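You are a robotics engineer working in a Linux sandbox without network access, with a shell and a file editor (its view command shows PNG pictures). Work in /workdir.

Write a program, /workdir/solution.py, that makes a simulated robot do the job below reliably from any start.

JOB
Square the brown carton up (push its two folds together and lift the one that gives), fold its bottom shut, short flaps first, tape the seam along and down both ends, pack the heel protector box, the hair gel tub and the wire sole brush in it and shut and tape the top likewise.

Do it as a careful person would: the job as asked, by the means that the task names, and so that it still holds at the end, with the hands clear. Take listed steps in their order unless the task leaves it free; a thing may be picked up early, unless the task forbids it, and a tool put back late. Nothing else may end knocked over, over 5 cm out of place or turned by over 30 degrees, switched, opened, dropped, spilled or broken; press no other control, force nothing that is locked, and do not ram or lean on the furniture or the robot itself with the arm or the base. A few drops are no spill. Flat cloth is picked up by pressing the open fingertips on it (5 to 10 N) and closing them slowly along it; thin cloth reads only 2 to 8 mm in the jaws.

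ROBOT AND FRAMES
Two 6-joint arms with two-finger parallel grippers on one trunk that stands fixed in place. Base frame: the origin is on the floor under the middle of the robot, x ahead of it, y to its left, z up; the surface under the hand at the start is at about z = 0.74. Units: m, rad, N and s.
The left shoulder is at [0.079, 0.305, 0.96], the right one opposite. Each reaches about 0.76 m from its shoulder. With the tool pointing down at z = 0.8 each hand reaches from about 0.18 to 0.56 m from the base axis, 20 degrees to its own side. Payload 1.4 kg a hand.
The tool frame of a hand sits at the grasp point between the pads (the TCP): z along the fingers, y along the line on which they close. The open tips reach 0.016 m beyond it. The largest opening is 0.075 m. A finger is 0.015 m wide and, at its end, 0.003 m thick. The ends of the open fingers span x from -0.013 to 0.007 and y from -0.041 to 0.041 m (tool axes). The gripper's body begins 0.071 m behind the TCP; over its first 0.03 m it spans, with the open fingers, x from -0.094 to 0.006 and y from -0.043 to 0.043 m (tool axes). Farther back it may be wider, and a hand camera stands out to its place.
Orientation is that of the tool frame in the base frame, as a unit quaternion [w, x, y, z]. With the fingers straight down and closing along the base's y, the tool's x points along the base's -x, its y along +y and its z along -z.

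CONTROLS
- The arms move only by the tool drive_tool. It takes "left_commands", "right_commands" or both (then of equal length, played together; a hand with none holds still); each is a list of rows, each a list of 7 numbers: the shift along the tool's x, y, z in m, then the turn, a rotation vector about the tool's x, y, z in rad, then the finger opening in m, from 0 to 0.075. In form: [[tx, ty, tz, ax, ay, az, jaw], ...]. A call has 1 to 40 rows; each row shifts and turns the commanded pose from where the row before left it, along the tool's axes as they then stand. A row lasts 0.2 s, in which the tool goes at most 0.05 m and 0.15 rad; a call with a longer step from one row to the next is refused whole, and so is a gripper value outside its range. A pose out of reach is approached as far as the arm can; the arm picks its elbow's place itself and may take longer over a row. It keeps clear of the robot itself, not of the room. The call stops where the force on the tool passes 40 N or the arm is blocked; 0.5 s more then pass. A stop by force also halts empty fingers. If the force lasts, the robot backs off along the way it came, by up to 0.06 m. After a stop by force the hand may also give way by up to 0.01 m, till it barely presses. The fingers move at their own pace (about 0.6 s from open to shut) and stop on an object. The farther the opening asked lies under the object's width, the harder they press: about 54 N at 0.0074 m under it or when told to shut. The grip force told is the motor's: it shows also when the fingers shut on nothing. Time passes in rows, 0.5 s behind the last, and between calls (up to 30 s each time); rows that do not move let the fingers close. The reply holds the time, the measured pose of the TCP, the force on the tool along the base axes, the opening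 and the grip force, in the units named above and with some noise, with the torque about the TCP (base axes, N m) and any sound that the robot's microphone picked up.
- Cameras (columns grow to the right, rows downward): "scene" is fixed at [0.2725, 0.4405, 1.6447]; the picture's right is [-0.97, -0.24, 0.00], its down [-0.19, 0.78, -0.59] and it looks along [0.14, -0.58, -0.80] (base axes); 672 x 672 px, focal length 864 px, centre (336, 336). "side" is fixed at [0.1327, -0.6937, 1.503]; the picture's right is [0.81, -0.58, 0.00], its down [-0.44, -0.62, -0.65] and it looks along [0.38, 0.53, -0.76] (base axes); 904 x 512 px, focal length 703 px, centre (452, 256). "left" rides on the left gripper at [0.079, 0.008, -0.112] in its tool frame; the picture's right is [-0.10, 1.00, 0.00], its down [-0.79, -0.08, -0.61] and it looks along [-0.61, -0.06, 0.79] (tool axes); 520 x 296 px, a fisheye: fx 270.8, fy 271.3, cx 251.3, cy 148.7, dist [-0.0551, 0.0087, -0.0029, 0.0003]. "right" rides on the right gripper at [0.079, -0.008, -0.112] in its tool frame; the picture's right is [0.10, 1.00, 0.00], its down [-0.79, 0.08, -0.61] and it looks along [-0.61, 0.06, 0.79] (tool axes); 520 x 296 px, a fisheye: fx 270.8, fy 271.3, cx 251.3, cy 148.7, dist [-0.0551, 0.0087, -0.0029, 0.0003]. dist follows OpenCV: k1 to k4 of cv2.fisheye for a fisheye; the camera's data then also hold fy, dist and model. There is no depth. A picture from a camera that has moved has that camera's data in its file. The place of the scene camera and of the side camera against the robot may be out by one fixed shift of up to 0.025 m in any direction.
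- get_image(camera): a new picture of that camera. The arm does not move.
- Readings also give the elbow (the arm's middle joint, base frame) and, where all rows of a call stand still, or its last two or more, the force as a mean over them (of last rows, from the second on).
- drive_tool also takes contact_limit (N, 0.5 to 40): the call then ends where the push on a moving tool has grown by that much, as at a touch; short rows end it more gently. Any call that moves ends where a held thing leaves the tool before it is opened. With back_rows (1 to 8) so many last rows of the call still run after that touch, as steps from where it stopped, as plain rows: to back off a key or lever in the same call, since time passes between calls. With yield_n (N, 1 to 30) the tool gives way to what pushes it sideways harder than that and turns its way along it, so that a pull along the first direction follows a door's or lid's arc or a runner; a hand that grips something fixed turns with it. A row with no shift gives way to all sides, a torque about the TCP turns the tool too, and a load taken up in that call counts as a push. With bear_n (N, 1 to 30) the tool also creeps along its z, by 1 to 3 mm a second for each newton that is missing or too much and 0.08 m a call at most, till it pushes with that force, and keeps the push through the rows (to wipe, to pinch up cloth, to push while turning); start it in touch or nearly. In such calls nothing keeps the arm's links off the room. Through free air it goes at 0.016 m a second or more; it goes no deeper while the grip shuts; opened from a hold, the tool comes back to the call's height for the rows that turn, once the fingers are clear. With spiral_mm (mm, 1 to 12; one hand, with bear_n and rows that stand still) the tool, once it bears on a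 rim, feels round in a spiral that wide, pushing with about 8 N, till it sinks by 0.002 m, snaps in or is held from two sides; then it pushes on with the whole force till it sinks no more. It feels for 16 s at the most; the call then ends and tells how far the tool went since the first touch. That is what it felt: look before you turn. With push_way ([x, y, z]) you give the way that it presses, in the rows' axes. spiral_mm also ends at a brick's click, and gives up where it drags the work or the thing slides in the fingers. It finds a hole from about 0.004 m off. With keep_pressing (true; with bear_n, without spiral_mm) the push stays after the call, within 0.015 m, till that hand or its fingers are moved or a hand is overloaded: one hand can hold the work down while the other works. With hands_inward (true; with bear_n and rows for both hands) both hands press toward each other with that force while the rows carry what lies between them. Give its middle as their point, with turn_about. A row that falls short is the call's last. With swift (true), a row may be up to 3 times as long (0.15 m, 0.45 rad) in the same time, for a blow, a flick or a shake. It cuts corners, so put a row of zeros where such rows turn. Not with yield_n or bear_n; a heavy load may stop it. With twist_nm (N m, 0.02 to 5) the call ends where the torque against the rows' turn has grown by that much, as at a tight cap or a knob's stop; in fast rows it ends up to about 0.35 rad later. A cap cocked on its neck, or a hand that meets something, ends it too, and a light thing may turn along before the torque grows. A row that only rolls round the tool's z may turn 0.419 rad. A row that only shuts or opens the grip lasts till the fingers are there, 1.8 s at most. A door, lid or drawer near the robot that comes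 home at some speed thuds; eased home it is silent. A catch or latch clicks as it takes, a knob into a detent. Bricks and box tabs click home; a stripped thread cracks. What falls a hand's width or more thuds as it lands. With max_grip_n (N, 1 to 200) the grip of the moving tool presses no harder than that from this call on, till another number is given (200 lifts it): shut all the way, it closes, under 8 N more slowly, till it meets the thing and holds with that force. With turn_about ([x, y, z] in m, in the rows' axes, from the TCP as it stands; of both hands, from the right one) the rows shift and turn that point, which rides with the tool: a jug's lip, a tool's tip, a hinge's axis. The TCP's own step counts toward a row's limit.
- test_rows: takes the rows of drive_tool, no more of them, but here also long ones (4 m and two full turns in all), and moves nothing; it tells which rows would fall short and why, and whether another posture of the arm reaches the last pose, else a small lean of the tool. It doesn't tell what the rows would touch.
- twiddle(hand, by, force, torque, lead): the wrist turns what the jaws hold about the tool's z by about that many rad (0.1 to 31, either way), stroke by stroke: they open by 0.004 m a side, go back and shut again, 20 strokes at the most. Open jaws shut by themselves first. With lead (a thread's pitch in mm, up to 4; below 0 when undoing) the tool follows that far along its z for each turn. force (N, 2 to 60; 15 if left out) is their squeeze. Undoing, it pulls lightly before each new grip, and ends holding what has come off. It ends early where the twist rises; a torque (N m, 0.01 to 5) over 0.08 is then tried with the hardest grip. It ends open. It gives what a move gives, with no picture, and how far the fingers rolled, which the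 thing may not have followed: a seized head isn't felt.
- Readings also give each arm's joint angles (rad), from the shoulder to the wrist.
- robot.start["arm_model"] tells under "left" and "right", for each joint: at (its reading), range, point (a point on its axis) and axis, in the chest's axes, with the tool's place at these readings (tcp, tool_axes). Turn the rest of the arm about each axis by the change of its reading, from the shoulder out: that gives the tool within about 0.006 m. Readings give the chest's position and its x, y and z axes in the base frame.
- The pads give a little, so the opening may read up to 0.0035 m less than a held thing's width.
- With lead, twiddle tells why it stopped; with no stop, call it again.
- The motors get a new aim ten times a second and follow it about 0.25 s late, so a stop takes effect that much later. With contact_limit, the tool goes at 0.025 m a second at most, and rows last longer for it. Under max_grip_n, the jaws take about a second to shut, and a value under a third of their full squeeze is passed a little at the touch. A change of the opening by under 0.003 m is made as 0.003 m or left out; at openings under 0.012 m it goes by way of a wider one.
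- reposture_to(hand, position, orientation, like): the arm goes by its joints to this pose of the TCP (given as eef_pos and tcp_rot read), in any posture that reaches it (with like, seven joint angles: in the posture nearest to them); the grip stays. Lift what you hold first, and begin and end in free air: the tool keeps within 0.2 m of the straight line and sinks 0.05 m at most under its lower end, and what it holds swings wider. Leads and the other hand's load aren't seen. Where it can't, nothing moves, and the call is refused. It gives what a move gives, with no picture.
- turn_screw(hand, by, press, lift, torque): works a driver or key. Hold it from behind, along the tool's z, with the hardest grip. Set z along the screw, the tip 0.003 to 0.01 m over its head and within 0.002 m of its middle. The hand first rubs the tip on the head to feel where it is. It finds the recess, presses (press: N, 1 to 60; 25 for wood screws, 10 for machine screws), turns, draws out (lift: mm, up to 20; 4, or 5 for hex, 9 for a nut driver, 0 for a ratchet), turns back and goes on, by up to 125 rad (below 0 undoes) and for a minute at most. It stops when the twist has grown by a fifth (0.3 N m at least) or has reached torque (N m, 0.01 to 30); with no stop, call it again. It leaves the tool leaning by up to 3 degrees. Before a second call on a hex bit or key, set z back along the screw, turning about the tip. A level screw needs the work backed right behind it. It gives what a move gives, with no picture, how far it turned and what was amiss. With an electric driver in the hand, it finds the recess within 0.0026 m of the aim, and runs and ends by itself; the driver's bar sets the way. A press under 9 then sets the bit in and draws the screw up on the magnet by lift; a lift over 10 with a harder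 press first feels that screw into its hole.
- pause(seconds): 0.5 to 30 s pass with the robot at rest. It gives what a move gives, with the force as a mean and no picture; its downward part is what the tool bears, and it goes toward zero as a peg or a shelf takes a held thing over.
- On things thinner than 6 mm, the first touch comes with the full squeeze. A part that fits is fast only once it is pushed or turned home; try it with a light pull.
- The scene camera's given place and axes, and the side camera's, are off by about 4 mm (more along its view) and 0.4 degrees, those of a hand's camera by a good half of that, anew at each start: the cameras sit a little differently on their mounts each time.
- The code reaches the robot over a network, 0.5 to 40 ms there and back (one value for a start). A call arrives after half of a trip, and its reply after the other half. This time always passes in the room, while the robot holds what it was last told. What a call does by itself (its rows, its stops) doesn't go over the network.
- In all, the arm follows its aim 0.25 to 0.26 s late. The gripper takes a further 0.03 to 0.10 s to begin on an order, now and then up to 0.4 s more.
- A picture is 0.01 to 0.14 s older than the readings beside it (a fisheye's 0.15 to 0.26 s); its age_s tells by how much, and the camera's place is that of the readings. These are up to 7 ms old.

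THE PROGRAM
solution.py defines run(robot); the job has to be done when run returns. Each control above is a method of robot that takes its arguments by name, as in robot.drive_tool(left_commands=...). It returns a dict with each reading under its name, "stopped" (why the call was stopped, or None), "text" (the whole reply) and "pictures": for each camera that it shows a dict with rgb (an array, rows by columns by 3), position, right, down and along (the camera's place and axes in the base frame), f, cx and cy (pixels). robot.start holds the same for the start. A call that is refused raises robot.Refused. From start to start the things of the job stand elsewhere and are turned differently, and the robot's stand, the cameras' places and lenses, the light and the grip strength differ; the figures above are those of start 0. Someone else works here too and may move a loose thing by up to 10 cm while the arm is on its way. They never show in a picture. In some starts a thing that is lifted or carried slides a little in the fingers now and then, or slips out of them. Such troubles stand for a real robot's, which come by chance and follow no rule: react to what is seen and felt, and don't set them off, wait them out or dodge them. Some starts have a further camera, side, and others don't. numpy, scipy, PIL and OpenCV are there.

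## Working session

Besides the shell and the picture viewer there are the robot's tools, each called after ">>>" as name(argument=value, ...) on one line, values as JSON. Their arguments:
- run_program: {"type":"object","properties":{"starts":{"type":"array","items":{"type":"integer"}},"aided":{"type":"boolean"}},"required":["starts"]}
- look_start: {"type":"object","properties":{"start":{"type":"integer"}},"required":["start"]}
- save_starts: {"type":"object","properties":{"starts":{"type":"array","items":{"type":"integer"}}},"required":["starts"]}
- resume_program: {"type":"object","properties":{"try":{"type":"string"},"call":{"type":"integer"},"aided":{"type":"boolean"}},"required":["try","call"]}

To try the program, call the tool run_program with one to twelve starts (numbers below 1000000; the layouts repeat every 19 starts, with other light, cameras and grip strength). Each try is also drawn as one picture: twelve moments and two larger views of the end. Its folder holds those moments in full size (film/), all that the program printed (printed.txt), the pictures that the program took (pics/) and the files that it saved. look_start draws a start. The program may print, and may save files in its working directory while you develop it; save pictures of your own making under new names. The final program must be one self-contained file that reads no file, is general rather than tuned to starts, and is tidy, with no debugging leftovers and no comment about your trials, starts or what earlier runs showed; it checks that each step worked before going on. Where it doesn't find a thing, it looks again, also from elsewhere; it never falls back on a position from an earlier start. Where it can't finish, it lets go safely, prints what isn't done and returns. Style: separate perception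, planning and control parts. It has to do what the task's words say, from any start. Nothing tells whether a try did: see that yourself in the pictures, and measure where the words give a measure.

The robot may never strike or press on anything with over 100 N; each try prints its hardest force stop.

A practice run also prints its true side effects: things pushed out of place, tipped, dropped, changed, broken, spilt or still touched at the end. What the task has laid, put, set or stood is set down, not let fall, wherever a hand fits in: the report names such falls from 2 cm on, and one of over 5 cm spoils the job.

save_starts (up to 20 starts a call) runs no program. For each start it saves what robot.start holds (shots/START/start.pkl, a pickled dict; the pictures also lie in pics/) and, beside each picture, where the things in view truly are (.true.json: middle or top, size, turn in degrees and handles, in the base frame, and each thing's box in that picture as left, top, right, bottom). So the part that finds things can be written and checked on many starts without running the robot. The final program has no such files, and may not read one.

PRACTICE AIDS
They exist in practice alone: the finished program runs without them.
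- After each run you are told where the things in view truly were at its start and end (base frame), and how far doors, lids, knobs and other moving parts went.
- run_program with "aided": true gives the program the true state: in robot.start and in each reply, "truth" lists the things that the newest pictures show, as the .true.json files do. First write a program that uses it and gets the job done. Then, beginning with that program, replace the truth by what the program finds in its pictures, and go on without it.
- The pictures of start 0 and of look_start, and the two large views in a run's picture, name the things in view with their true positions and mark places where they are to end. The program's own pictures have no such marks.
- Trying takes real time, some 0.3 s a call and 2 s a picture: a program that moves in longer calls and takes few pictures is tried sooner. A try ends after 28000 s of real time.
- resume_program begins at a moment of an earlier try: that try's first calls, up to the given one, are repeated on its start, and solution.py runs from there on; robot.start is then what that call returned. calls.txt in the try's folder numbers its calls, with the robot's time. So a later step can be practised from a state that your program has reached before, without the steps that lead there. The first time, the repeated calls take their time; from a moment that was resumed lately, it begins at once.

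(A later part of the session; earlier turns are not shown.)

>>> run_program(starts=[24,25,27,28,29,30], aided=true)

```text
start 24: the program ran to its end; ended at 1036 s after 906 calls; force stops 0; side effects: none; picture: runs/100_start24/film.png
truly, at the start (base frame, m): brown carton middle [0.323, -0.197, 0.742], turned -102.0 degrees; heel protector box middle [0.298, 0.101, 0.764], turned -85.0 degrees; brown carton inside top [0.282, -0.189, 0.808], turned -102.0 degrees; hair gel tub middle [0.371, 0.169, 0.766], turned -88.0 degrees; wire sole brush middle [0.451, 0.132, 0.761], turned -91.0 degrees; brown carton front top flap middle [0.403, -0.213, 0.742], turned to 0.0 degrees (shut 90.0, open 0.0); brown carton left top flap middle [0.406, -0.178, 0.748], turned to 0.0 degrees (shut 90.0, open 0.0); brown carton left wall middle [0.33, -0.163, 0.748], turned to 2.0 degrees (shut 90.0, open 0.0); brown carton back top flap middle [0.377, -0.341, 0.75], turned to 0.0 degrees (shut 90.0, open 0.0); brown carton back wall middle [0.297, -0.324, 0.75], turned to 178.0 degrees (shut 90.0, open 0.0); brown carton front bottom flap middle [0.244, -0.181, 0.742], turned to 0.0 degrees (shut 90.0, open 0.0); brown carton left bottom flap middle [0.254, -0.147, 0.748], turned to 0.0 degrees (shut 90.0, open 0.0); brown carton right top flap middle [0.366, -0.374, 0.744], turned to -0.0 degrees (shut 90.0, open 0.0); brown carton right wall middle [0.29, -0.359, 0.744], turned to 2.0 degrees (shut 90.0, open 0.0); brown carton back bottom flap middle [0.218, -0.308, 0.75], turned to 0.0 degrees (shut 90.0, open 0.0); brown carton right bottom flap middle [0.215, -0.343, 0.744], turned to -0.0 degrees (shut 90.0, open 0.0)
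truly, at the end (base frame, m): brown carton middle [0.515, -0.164, 0.79], turned -54.0 degrees; red tape gun middle [0.418, -0.513, 0.769], turned -14.0 degrees; goods board middle [0.369, 0.129, 0.744], turned -88.0 degrees; brown carton back wall middle [0.408, -0.243, 0.79], turned to 90.4 degrees (shut 90.0, open 0.0); brown carton back top flap middle [0.434, -0.224, 0.838], turned to 90.1 degrees (shut 90.0, open 0.0); brown carton right top flap middle [0.502, -0.259, 0.834], turned to 89.8 degrees (shut 90.0, open 0.0); brown carton right wall middle [0.521, -0.286, 0.79], turned to 89.6 degrees (shut 90.0, open 0.0); brown carton front top flap middle [0.489, -0.184, 0.838], turned to 90.2 degrees (shut 90.0, open 0.0)
truly, parts that move: brown carton front top flap turns from 90 (shut) to 0 (open) degrees: 0 at the start, -10.1 to 90.4 on the way, 90.2 at the end; brown carton left top flap turns from 90 (shut) to 0 (open) degrees: 0 at the start, -23.3 to 163.6 on the way, 93.6 at the end; brown carton left wall turns from 90 (shut) to 0 (open) degrees: 2 at the start, 2 to 135 on the way, 89.6 at the end; brown carton back top flap turns from 90 (shut) to 0 (open) degrees: 0 at the start, 0 to 90.3 on the way, 90.1 at the end; brown carton back wall turns from 90 (shut) to 0 (open) degrees: 178 at the start, 45 to 178 on the way, 90.4 at the end; brown carton front bottom flap turns from 90 (shut) to 0 (open) degrees: 0 at the start, -0.2 to 90.4 on the way, 89.8 at the end; brown carton left bottom flap turns from 90 (shut) to 0 (open) degrees: 0 at the start, -23.5 to 156.5 on the way, 89.6 at the end; brown carton right top flap turns from 90 (shut) to 0 (open) degrees: -0 at the start, -3.4 to 99.2 on the way, 89.8 at the end
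LEFT []

start 25: the program ran to its end; ended at 454 s after 399 calls; force stops 0; side effects: none; picture: runs/100_start25/film.png
truly, at the start (base frame, m): brown carton middle [0.396, -0.23, 0.742], turned -60.0 degrees; heel protector box middle [0.484, 0.194, 0.764], turned 114.0 degrees; brown carton inside top [0.36, -0.251, 0.808], turned -60.0 degrees; hair gel tub middle [0.438, 0.106, 0.766], turned 111.0 degrees; wire sole brush middle [0.35, 0.114, 0.761], turned 108.0 degrees; brown carton left wall middle [0.378, -0.199, 0.748], turned to 2.0 degrees (shut 90.0, open 0.0); brown carton left bottom flap middle [0.312, -0.238, 0.748], turned to 0.0 degrees (shut 90.0, open 0.0); brown carton front bottom flap middle [0.326, -0.271, 0.742], turned to 0.0 degrees (shut 90.0, open 0.0); brown carton left top flap middle [0.445, -0.16, 0.748], turned to 0.0 degrees (shut 90.0, open 0.0); brown carton front top flap middle [0.466, -0.189, 0.742], turned to 0.0 degrees (shut 90.0, open 0.0); brown carton back wall middle [0.462, -0.342, 0.75], turned to 178.0 degrees (shut 90.0, open 0.0); brown carton back bottom flap middle [0.391, -0.383, 0.75], turned to 0.0 degrees (shut 90.0, open 0.0); brown carton back top flap middle [0.532, -0.301, 0.75], turned to 0.0 degrees (shut 90.0, open 0.0); brown carton right bottom flap middle [0.412, -0.411, 0.744], turned to -0.0 degrees (shut 90.0, open 0.0); goods board middle [0.426, 0.144, 0.744], turned 111.0 degrees; carton leaflet middle [0.747, -0.258, 0.873], turned -92.0 degrees
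truly, at the end (base frame, m): brown carton middle [0.413, -0.322, 0.742], turned 80.0 degrees; heel protector box middle [0.484, 0.194, 0.764], turned 114.0 degrees; brown carton inside top [0.454, -0.329, 0.809], turned 80.0 degrees; hair gel tub middle [0.438, 0.106, 0.766], turned 111.0 degrees; wire sole brush middle [0.35, 0.114, 0.761], turned 108.0 degrees; red tape gun middle [0.383, -0.658, 0.769], turned 23.0 degrees; brown carton left top flap middle [0.33, -0.343, 0.748], turned to 0.0 degrees (shut 90.0, open 0.0); brown carton left wall middle [0.407, -0.356, 0.748], turned to 2.0 degrees (shut 90.0, open 0.0); goods board middle [0.426, 0.144, 0.744], turned 111.0 degrees; brown carton front top flap middle [0.333, -0.308, 0.742], turned to 0.4 degrees (shut 90.0, open 0.0); brown carton left bottom flap middle [0.483, -0.369, 0.748], turned to 0.5 degrees (shut 90.0, open 0.0); brown carton front bottom flap middle [0.493, -0.336, 0.742], turned to -0.0 degrees (shut 90.0, open 0.0); brown carton back top flap middle [0.355, -0.18, 0.75], turned to 0.6 degrees (shut 90.0, open 0.0)
truly, parts that move: brown carton left wall turns from 90 (shut) to 0 (open) degrees: 2 at the start, 2 to 7.6 on the way, 2 at the end; brown carton left bottom flap turns from 90 (shut) to 0 (open) degrees: 0 at the start, -0.6 to 0.5 on the way, 0.5 at the end; brown carton front bottom flap turns from 90 (shut) to 0 (open) degrees: 0 at the start, -0.1 to 1 on the way, -0 at the end; brown carton left top flap turns from 90 (shut) to 0 (open) degrees: 0 at the start, 0 to 0.5 on the way, 0 at the end; brown carton front top flap turns from 90 (shut) to 0 (open) degrees: 0 at the start, -0.1 to 0.4 on the way, 0.4 at the end; brown carton back wall turns from 90 (shut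) to 0 (open) degrees: 178 at the start, 172.4 to 178 on the way, 178 at the end; brown carton back bottom flap turns from 90 (shut) to 0 (open) degrees: 0 at the start, -0.4 to 0.6 on the way, -0.2 at the end; brown carton back top flap turns from 90 (shut) to 0 (open) degrees: 0 at the start, -0.1 to 0.7 on the way, 0.6 at the end
LEFT ['squaring the carton up']

start 27: the program ran to its end; ended at 991 s after 861 calls; force stops 1, the hardest at 40 N; side effects: none; picture: runs/100_start27/film.png
truly, at the start (base frame, m): brown carton middle [0.475, -0.103, 0.742], turned -110.0 degrees; heel protector box middle [0.516, 0.125, 0.764], turned 3.0 degrees; brown carton inside top [0.436, -0.089, 0.808], turned -110.0 degrees; hair gel tub middle [0.452, 0.201, 0.766], turned 0.0 degrees; wire sole brush middle [0.492, 0.279, 0.761], turned -3.0 degrees; brown carton front bottom flap middle [0.399, -0.076, 0.742], turned to 0.0 degrees (shut 90.0, open 0.0); brown carton left bottom flap middle [0.414, -0.044, 0.748], turned to 0.0 degrees (shut 90.0, open 0.0); brown carton back bottom flap middle [0.355, -0.198, 0.75], turned to 0.0 degrees (shut 90.0, open 0.0); goods board middle [0.492, 0.197, 0.744], turned 0.0 degrees; brown carton right bottom flap middle [0.347, -0.232, 0.744], turned to -0.0 degrees (shut 90.0, open 0.0); brown carton left wall middle [0.487, -0.07, 0.748], turned to 2.0 degrees (shut 90.0, open 0.0); brown carton back wall middle [0.431, -0.225, 0.75], turned to 178.0 degrees (shut 90.0, open 0.0); brown carton right wall middle [0.42, -0.259, 0.744], turned to 2.0 degrees (shut 90.0, open 0.0); brown carton left top flap middle [0.56, -0.096, 0.748], turned to 0.0 degrees (shut 90.0, open 0.0); brown carton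 front top flap middle [0.552, -0.13, 0.742], turned to 0.0 degrees (shut 90.0, open 0.0); brown carton back top flap middle [0.508, -0.253, 0.75], turned to 0.0 degrees (shut 90.0, open 0.0)
truly, at the end (base frame, m): brown carton middle [0.521, -0.176, 0.79], turned -55.0 degrees; red tape gun middle [0.491, -0.483, 0.769], turned -24.0 degrees; goods board middle [0.492, 0.197, 0.744], turned 0.0 degrees; brown carton back wall middle [0.412, -0.252, 0.79], turned to 90.3 degrees (shut 90.0, open 0.0); brown carton back top flap middle [0.439, -0.233, 0.838], turned to 90.1 degrees (shut 90.0, open 0.0); brown carton right top flap middle [0.506, -0.27, 0.834], turned to 89.8 degrees (shut 90.0, open 0.0); brown carton right wall middle [0.525, -0.298, 0.79], turned to 89.7 degrees (shut 90.0, open 0.0); brown carton front top flap middle [0.494, -0.195, 0.838], turned to 90.2 degrees (shut 90.0, open 0.0); brown carton left top flap middle [0.427, -0.158, 0.834], turned to 89.8 degrees (shut 90.0, open 0.0)
truly, parts that move: brown carton front bottom flap turns from 90 (shut) to 0 (open) degrees: 0 at the start, -0.5 to 90.4 on the way, 89.9 at the end; brown carton left bottom flap turns from 90 (shut) to 0 (open) degrees: 0 at the start, -23.3 to 158.3 on the way, 89.6 at the end; brown carton back bottom flap turns from 90 (shut) to 0 (open) degrees: 0 at the start, -12.5 to 90.4 on the way, 90 at the end; brown carton right bottom flap turns from 90 (shut) to 0 (open) degrees: -0 at the start, -2.7 to 101 on the way, 89.6 at the end; brown carton left wall turns from 90 (shut) to 0 (open) degrees: 2 at the start, 2 to 135 on the way, 89.7 at the end; brown carton back wall turns from 90 (shut) to 0 (open) degrees: 178 at the start, 45 to 178 on the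 way, 90.3 at the end; brown carton right wall turns from 90 (shut) to 0 (open) degrees: 2 at the start, 2 to 135 on the way, 89.7 at the end; brown carton left top flap turns from 90 (shut) to 0 (open) degrees: 0 at the start, -23.6 to 158.2 on the way, 89.8 at the end
LEFT []

start 28: the program ran to its end; ended at 1002 s after 883 calls; force stops 0; side effects: none; picture: runs/100_start28/film.png
truly, at the start (base frame, m): brown carton middle [0.45, -0.177, 0.742], turned -119.0 degrees; heel protector box middle [0.491, 0.165, 0.764], turned 99.0 degrees; brown carton inside top [0.413, -0.157, 0.808], turned -119.0 degrees; hair gel tub middle [0.423, 0.093, 0.766], turned 96.0 degrees; wire sole brush middle [0.34, 0.125, 0.761], turned 93.0 degrees; brown carton back bottom flap middle [0.317, -0.252, 0.75], turned to 0.0 degrees (shut 90.0, open 0.0); brown carton back wall middle [0.388, -0.291, 0.75], turned to 178.0 degrees (shut 90.0, open 0.0); brown carton front bottom flap middle [0.379, -0.138, 0.742], turned to 0.0 degrees (shut 90.0, open 0.0); brown carton right bottom flap middle [0.303, -0.285, 0.744], turned to -0.0 degrees (shut 90.0, open 0.0); brown carton left bottom flap middle [0.399, -0.109, 0.748], turned to 0.0 degrees (shut 90.0, open 0.0); brown carton left wall middle [0.467, -0.147, 0.748], turned to 2.0 degrees (shut 90.0, open 0.0); brown carton back top flap middle [0.46, -0.33, 0.75], turned to 0.0 degrees (shut 90.0, open 0.0); brown carton front top flap middle [0.522, -0.216, 0.742], turned to 0.0 degrees (shut 90.0, open 0.0); brown carton left top flap middle [0.535, -0.184, 0.748], turned to 0.0 degrees (shut 90.0, open 0.0); red tape gun middle [0.467, -0.534, 0.769], turned 11.0 degrees; goods board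 middle [0.422, 0.133, 0.744], turned 96.0 degrees
truly, at the end (base frame, m): brown carton middle [0.523, -0.169, 0.79], turned -55.0 degrees; red tape gun middle [0.467, -0.536, 0.769], turned 11.0 degrees; goods board middle [0.422, 0.133, 0.744], turned 96.0 degrees; brown carton back wall middle [0.416, -0.249, 0.79], turned to 91.3 degrees (shut 90.0, open 0.0); brown carton back top flap middle [0.443, -0.23, 0.838], turned to 90.0 degrees (shut 90.0, open 0.0); brown carton right wall middle [0.529, -0.292, 0.79], turned to 88.7 degrees (shut 90.0, open 0.0); brown carton front top flap middle [0.496, -0.188, 0.838], turned to 90.0 degrees (shut 90.0, open 0.0)
truly, parts that move: brown carton back bottom flap turns from 90 (shut) to 0 (open) degrees: 0 at the start, -12 to 90.4 on the way, 90 at the end; brown carton back wall turns from 90 (shut) to 0 (open) degrees: 178 at the start, 45 to 178 on the way, 91.3 at the end; brown carton front bottom flap turns from 90 (shut) to 0 (open) degrees: 0 at the start, -1.7 to 90.4 on the way, 89.8 at the end; brown carton right bottom flap turns from 90 (shut) to 0 (open) degrees: -0 at the start, -3.1 to 98.5 on the way, 89.6 at the end; brown carton left bottom flap turns from 90 (shut) to 0 (open) degrees: 0 at the start, -23.1 to 161 on the way, 89.6 at the end; brown carton left wall turns from 90 (shut) to 0 (open) degrees: 2 at the start, 2 to 135 on the way, 88.7 at the end; brown carton back top flap turns from 90 (shut) to 0 (open) degrees: 0 at the start, -0.4 to 90.2 on the way, 90 at the end; brown carton front top flap turns from 90 (shut) to 0 (open) degrees: 0 at the start, -10.5 to 90.1 on the way, 90 at the end
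LEFT []

start 29: the program ran to its end; ended at 985 s after 844 calls; force stops 0; side effects: none; picture: runs/100_start29/film.png
truly, at the start (base frame, m): brown carton middle [0.514, -0.263, 0.742], turned -95.0 degrees; heel protector box middle [0.371, 0.094, 0.764], turned -123.0 degrees; brown carton inside top [0.472, -0.259, 0.808], turned -95.0 degrees; hair gel tub middle [0.47, 0.103, 0.766], turned -126.0 degrees; wire sole brush middle [0.51, 0.024, 0.761], turned -129.0 degrees; brown carton front bottom flap middle [0.433, -0.256, 0.742], turned to 0.0 degrees (shut 90.0, open 0.0); brown carton left bottom flap middle [0.44, -0.221, 0.748], turned to 0.0 degrees (shut 90.0, open 0.0); brown carton back bottom flap middle [0.422, -0.385, 0.75], turned to 0.0 degrees (shut 90.0, open 0.0); brown carton right bottom flap middle [0.422, -0.421, 0.744], turned to -0.0 degrees (shut 90.0, open 0.0); brown carton left wall middle [0.517, -0.228, 0.748], turned to 2.0 degrees (shut 90.0, open 0.0); brown carton back wall middle [0.503, -0.393, 0.75], turned to 178.0 degrees (shut 90.0, open 0.0); brown carton right wall middle [0.499, -0.428, 0.744], turned to 2.0 degrees (shut 90.0, open 0.0); brown carton left top flap middle [0.595, -0.235, 0.748], turned to 0.0 degrees (shut 90.0, open 0.0); brown carton front top flap middle [0.595, -0.271, 0.742], turned to 0.0 degrees (shut 90.0, open 0.0); brown carton back top flap middle [0.584, -0.4, 0.75], turned to 0.0 degrees (shut 90.0, open 0.0); goods board middle [0.444, 0.072, 0.744], turned -126.0 degrees
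truly, at the end (base frame, m): brown carton middle [0.532, -0.18, 0.79], turned -54.0 degrees; red tape gun middle [0.515, -0.655, 0.769], turned 6.0 degrees; brown carton back wall middle [0.425, -0.261, 0.79], turned to 91.0 degrees (shut 90.0, open 0.0); brown carton back top flap middle [0.452, -0.241, 0.838], turned to 90.2 degrees (shut 90.0, open 0.0); goods board middle [0.444, 0.072, 0.744], turned -126.0 degrees; brown carton right top flap middle [0.519, -0.276, 0.834], turned to 89.9 degrees (shut 90.0, open 0.0); brown carton right wall middle [0.539, -0.302, 0.79], turned to 89.0 degrees (shut 90.0, open 0.0); brown carton front top flap middle [0.505, -0.199, 0.838], turned to 90.3 degrees (shut 90.0, open 0.0); brown carton left top flap middle [0.438, -0.165, 0.833], turned to 92.4 degrees (shut 90.0, open 0.0)
truly, parts that move: brown carton front bottom flap turns from 90 (shut) to 0 (open) degrees: 0 at the start, -1 to 90.4 on the way, 89.8 at the end; brown carton left bottom flap turns from 90 (shut) to 0 (open) degrees: 0 at the start, -23.7 to 165.7 on the way, 89.6 at the end; brown carton back bottom flap turns from 90 (shut) to 0 (open) degrees: 0 at the start, -11.7 to 90.4 on the way, 90 at the end; brown carton right bottom flap turns from 90 (shut) to 0 (open) degrees: -0 at the start, -2.5 to 100.1 on the way, 89.6 at the end; brown carton left wall turns from 90 (shut) to 0 (open) degrees: 2 at the start, 2 to 135 on the way, 89 at the end; brown carton back wall turns from 90 (shut) to 0 (open) degrees: 178 at the start, 45 to 178 on the way, 91 at the end; brown carton right wall turns from 90 (shut) to 0 (open) degrees: 2 at the start, 2 to 135 on the way, 89 at the end; brown carton left top flap turns from 90 (shut) to 0 (open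) degrees: 0 at the start, -23.2 to 162.5 on the way, 92.4 at the end
LEFT []

start 30: the program ran to its end; ended at 638 s after 565 calls; force stops 0; side effects: none; picture: runs/100_start30/film.png
truly, at the start (base frame, m): brown carton middle [0.448, -0.204, 0.742], turned -82.0 degrees; heel protector box middle [0.532, 0.171, 0.764], turned 146.0 degrees; brown carton inside top [0.407, -0.21, 0.808], turned -82.0 degrees; hair gel tub middle [0.538, 0.072, 0.766], turned 143.0 degrees; wire sole brush middle [0.459, 0.034, 0.761], turned 140.0 degrees; brown carton left bottom flap middle [0.367, -0.18, 0.748], turned to 0.0 degrees (shut 90.0, open 0.0); brown carton front bottom flap middle [0.368, -0.215, 0.742], turned to 0.0 degrees (shut 90.0, open 0.0); brown carton back bottom flap middle [0.386, -0.344, 0.75], turned to 0.0 degrees (shut 90.0, open 0.0); brown carton left wall middle [0.443, -0.169, 0.748], turned to 2.0 degrees (shut 90.0, open 0.0); brown carton back wall middle [0.466, -0.333, 0.75], turned to 178.0 degrees (shut 90.0, open 0.0); brown carton left top flap middle [0.52, -0.158, 0.748], turned to 0.0 degrees (shut 90.0, open 0.0); brown carton front top flap middle [0.529, -0.193, 0.742], turned to 0.0 degrees (shut 90.0, open 0.0); brown carton back top flap middle [0.547, -0.321, 0.75], turned to 0.0 degrees (shut 90.0, open 0.0); goods board middle [0.508, 0.099, 0.744], turned 143.0 degrees
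truly, at the end (base frame, m): brown carton middle [0.533, -0.182, 0.79], turned -50.0 degrees; heel protector box middle [0.465, -0.219, 0.762], turned -50.0 degrees; hair gel tub middle [0.538, 0.072, 0.766], turned 143.0 degrees; wire sole brush middle [0.459, 0.034, 0.761], turned 140.0 degrees; goods board middle [0.508, 0.099, 0.744], turned 143.0 degrees; brown carton left top flap middle [0.416, -0.148, 0.868], turned to 1.0 degrees (shut 90.0, open 0.0); brown carton left wall middle [0.416, -0.147, 0.79], turned to 89.8 degrees (shut 90.0, open 0.0); brown carton front top flap middle [0.533, -0.181, 0.872], turned to -1.5 degrees (shut 90.0, open 0.0); brown carton left bottom flap middle [0.438, -0.172, 0.746], turned to 89.6 degrees (shut 90.0, open 0.0); brown carton front bottom flap middle [0.508, -0.203, 0.742], turned to 89.9 degrees (shut 90.0, open 0.0); brown carton back top flap middle [0.431, -0.268, 0.871], turned to 0.3 degrees (shut 90.0, open 0.0); brown carton back wall middle [0.431, -0.268, 0.79], turned to 90.2 degrees (shut 90.0, open 0.0); brown carton right bottom flap middle [0.526, -0.277, 0.746], turned to 89.6 degrees (shut 90.0, open 0.0); brown carton right top flap middle [0.548, -0.303, 0.868], turned to 0.0 degrees (shut 90.0, open 0.0); brown carton right wall middle [0.548, -0.303, 0.79], turned to 89.8 degrees (shut 90.0, open 0.0); washing basket middle [0.81, 0.277, 0.785], turned 180.0 degrees
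truly, parts that move: brown carton left bottom flap turns from 90 (shut) to 0 (open) degrees: 0 at the start, -24.1 to 157.5 on the way, 89.6 at the end; brown carton front bottom flap turns from 90 (shut) to 0 (open) degrees: 0 at the start, -1.9 to 90.4 on the way, 89.9 at the end; brown carton back bottom flap turns from 90 (shut) to 0 (open) degrees: 0 at the start, -12.2 to 90.4 on the way, 89.8 at the end; brown carton left wall turns from 90 (shut) to 0 (open) degrees: 2 at the start, 2 to 135 on the way, 89.8 at the end; brown carton back wall turns from 90 (shut) to 0 (open) degrees: 178 at the start, 45 to 178 on the way, 90.2 at the end; brown carton left top flap turns from 90 (shut) to 0 (open) degrees: 0 at the start, 0 to 3.8 on the way, 1 at the end; brown carton front top flap turns from 90 (shut) to 0 (open) degrees: 0 at the start, -12.5 to 7.7 on the way, -1.5 at the end; brown carton back top flap turns from 90 (shut) to 0 (open) degrees: 0 at the start, -0.2 to 3.8 on the way, 0.3 at the end
stopped at task 6
```

```bash
cd /workdir && ls runs | tail -12 && wc -l src/* && cat tools/brief.sh && tools/brief.sh 100_start25 | cut -c1-220 | head -120
```

```text
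097_start0
097_start20
097_start21
097_start23
098_start21
099_start21
100_start24
100_start25
100_start27
100_start28
100_start29
100_start30
   193 src/a_geom.py
    80 src/b0_camera.py
   254 src/b1_things.py
   130 src/b2_sight.py
   218 src/b3_belief.py
   223 src/b4_eye.py
   157 src/b8_space.py
   581 src/b9_plans.py
   235 src/c_control.py
   213 src/d0_hands.py
   484 src/d1_steps.py
   246 src/dbg.py
     8 src/e0_run.txt
  3022 total
#!/bin/bash
# brief.sh RUN... : the notable lines of dev.txt
for r in "$@"; do echo "== $r"; grep -vE '^(<t[0-9. c]*> )?(\[(both|sheared|square|turned|braced|slid|clamp|carried|tipped|nudged)\]|felt|took gun|place|clasp|carry|slide to)' /workdir/runs/$r/dev.txt | sed -E 's/Done: .*//; s/ c\([0-9 -]*\) yaw-?[0-9]* +(z\([^)]*\) )?/ /; s/np.float[0-9]*//g' | cut -c1-170 | tr '\n' '|' | sed 's/  */ /g'; echo; done
== 100_start25
 EYE@6 C(16 3 -1)1 sk176 (0 0 0 0)[0.73 157]| EYE@11 C(5 4 -1)0 sk177 (0 0 0 0)[0.58 388]| EYE@20 C(3 1 0)1 sk177 (0 0 0 0)[0.68 369] box(-2 10 -3)87[0.28 73]| EYE@29 C(1 -2 -1)1 sk177 (0 1 0 0)[0.55 833] box(-1 9 -2)86[
```

```bash
cd /workdir && cat runs/100_start25/printed.txt | cut -c1-250 | head -40; cat runs/100_start25/dev.txt | cut -c1-230 | head -120
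```

```text
LEFT ['squaring the carton up']
  EYE@6 C(16 3 -1)1 sk176 (0 0 0 0)[0.73 157]
  EYE@11 C(5 4 -1)0 sk177 (0 0 0 0)[0.58 388]
  EYE@20 C(3 1 0)1 sk177 (0 0 0 0)[0.68 369] box(-2 10 -3)87[0.28 73]
  EYE@29 C(1 -2 -1)1 sk177 (0 1 0 0)[0.55 833] box(-1 9 -2)86[0.24 91]
  EYE@33 C(0 -2 -1)1 sk177 (0 1 0 0)[0.60 588] box(-1 9 -2)86[0.07 24]
<t34.0 c31> Done: finding the things
  EYE@36 C(0 -2 -1)1 sk177 (0 1 0 0)[0.55 491] box(-9 -4 0)44[0.49 32]
took gun 0.0218
  EYE@50 C(0 -1 -1)1 sk177 (0 0 0 0)[0.62 213] box(-1 -1 0)59[0.38 71]
<t51.8 c51> Done: laying the tape gun ready
  EYE@66 C(0 -2 -1)1 sk177 (0 1 0 0)[0.55 683]
slide to c(428 -249 745) yaw178 z(3 100 -0) sk89 +(-0 1 -2 0) -(-0 1 1 1)
  EYE@83 box(-1 0 0)59[0.26 117] C(1 -1 -1)1 sk177 (-1 0 -2 0)[0.62 743]
[slid] c(436 -247 746) yaw176 z(7 100 0) sk-88 +(0 0 0 0)
<t85.3 c74>   EYE@93 C(1 -1 -2)1 sk178 (0 1 -2 1)[0.57 773]
slide to c(429 -255 744) yaw-126 z(-81 59 -0) sk89 +(-0 0 -2 0) -(-0 1 1 2)
  EYE@110 box(0 1 0)59[0.28 117] C(2 -1 -2)1 sk178 (0 0 -2 1)[0.62 653]
[slid] c(432 -256 746) yaw-133 z(-73 68 -1) sk-88 +(0 1 0 0)
<t111.8 c95>   EYE@124 box(-1 1 0)59[0.57 13] C(0 1 -2)1 sk179 (0 0 -2 1)[0.56 523]
slide to c(425 -259 743) yaw-99 z(-99 16 0) sk90 +(0 0 -2 1) -(-0 1 1 2)
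  EYE@140 box(-1 0 0)60[0.28 117] C(2 0 -3)0 sk179 (0 0 -2 1)[0.73 651]
[slid] c(429 -256 746) yaw-100 z(-98 18 -1) sk-88 +(0 1 0 0)
<t141.8 c118>   EYE@149 C(2 0 -3)0 sk179 (0 0 -2 1)[0.75 331] box(1 2 0)14[0.51 40]
  <thud>A step did not work: no fold gives
   @t163.3 square_up>squeeze 
  EYE@177 C(2 0 -3)0 sk180 (0 0 -2 1)[0.76 644]
[again] c(439 -261 746) yaw-96 z(-99 10 -1) sk-88 +(0 1 0 0)
<t178.6 c151>   EYE@186 C(2 0 -3)0 sk180 (0 0 -2 2)[0.74 346]
A step did not work: no fold gives
   @t198.8 square_up>squeeze 
  EYE@213 C(3 0 -3)0 sk180 (0 1 -1 2)[0.77 672]
[again] c(443 -262 746) yaw-93 z(-100 6 -1) sk-88 +(0 0 0 0)
<t213.9 c184>   EYE@221 C(2 1 -2)0 sk181 (0 1 -1 2)[0.73 420]
A step did not work: no fold gives
   @t234.6 square_up>squeeze 
  EYE@249 C(3 0 -2)0 sk181 (1 1 -1 2)[0.77 760]
[again] c(446 -260 746) yaw-90 z(-100 1 -1) sk-88 +(0 0 0 0)
<t250.0 c217>   EYE@262 C(2 0 -3)0 sk181 (1 1 0 2)[0.77 874]
slide to c(425 -259 740) yaw-99 z(-99 16 0) sk93 +(1 2 -1 2) -(2 2 1 2)
  EYE@277 C(3 1 -4)0 sk181 (1 1 0 2)[0.77 813]
[slid] c(428 -264 747) yaw-99 z(-99 16 0) sk-88 +(0 1 0 0)
<t277.8 c240>   EYE@285 C(3 1 -4)0 sk181 (2 1 -1 2)[0.74 467]
  <thud>A step did not work: no fold gives
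   @t298.5 square_up>squeeze 
  EYE@312 C(3 0 -3)0 sk181 (2 1 -1 2)[0.79 822]
[again] c(437 -266 746) yaw-96 z(-99 11 -1) sk-88 +(0 0 0 0)
<t313.7 c273>   EYE@321 C(2 0 -3)0 sk181 (2 1 -1 2)[0.75 461]
  <thud>  EYE@351 C(2 1 -2)0 sk181 (3 2 -2 2)[0.78 785]
[squared] c(462 -155 746) yaw-94 z(-100 6 -1) sk-88 +(0 0 0 0)
<t355.0 c312>   EYE@364 C(2 0 -2)0 sk181 (3 2 -2 2)[0.74 926]
slide to c(425 -259 740) yaw-99 z(-99 16 0) sk93 +(3 2 -1 2) -(3 2 0 3)
  EYE@379 C(3 1 -4)0 sk181 (3 2 -1 2)[0.78 831]
[slid] c(426 -258 746) yaw-99 z(-99 16 0) sk-88 +(0 1 0 0)
<t380.6 c334>   EYE@388 C(3 1 -4)0 sk181 (3 2 -1 1)[0.74 485]
  <thud>  EYE@418 C(2 1 -3)0 sk181 (3 2 -2 2)[0.78 799]
[squared] c(451 -149 746) yaw-99 z(-99 16 -1) sk-88 +(0 0 0 0)
<t421.7 c373>   EYE@432 C(2 -1 -2)0 sk181 (4 2 -2 2)[0.74 779]
slide to c(425 -259 740) yaw-99 z(-99 16 0) sk93 +(3 2 -1 2) -(4 2 0 3)
  EYE@447 C(3 1 -4)0 sk180 (4 2 -1 2)[0.78 815]
[slid] c(424 -258 746) yaw-100 z(-99 17 0) sk-88 +(0 1 0 0)
<t447.9 c395> 
```

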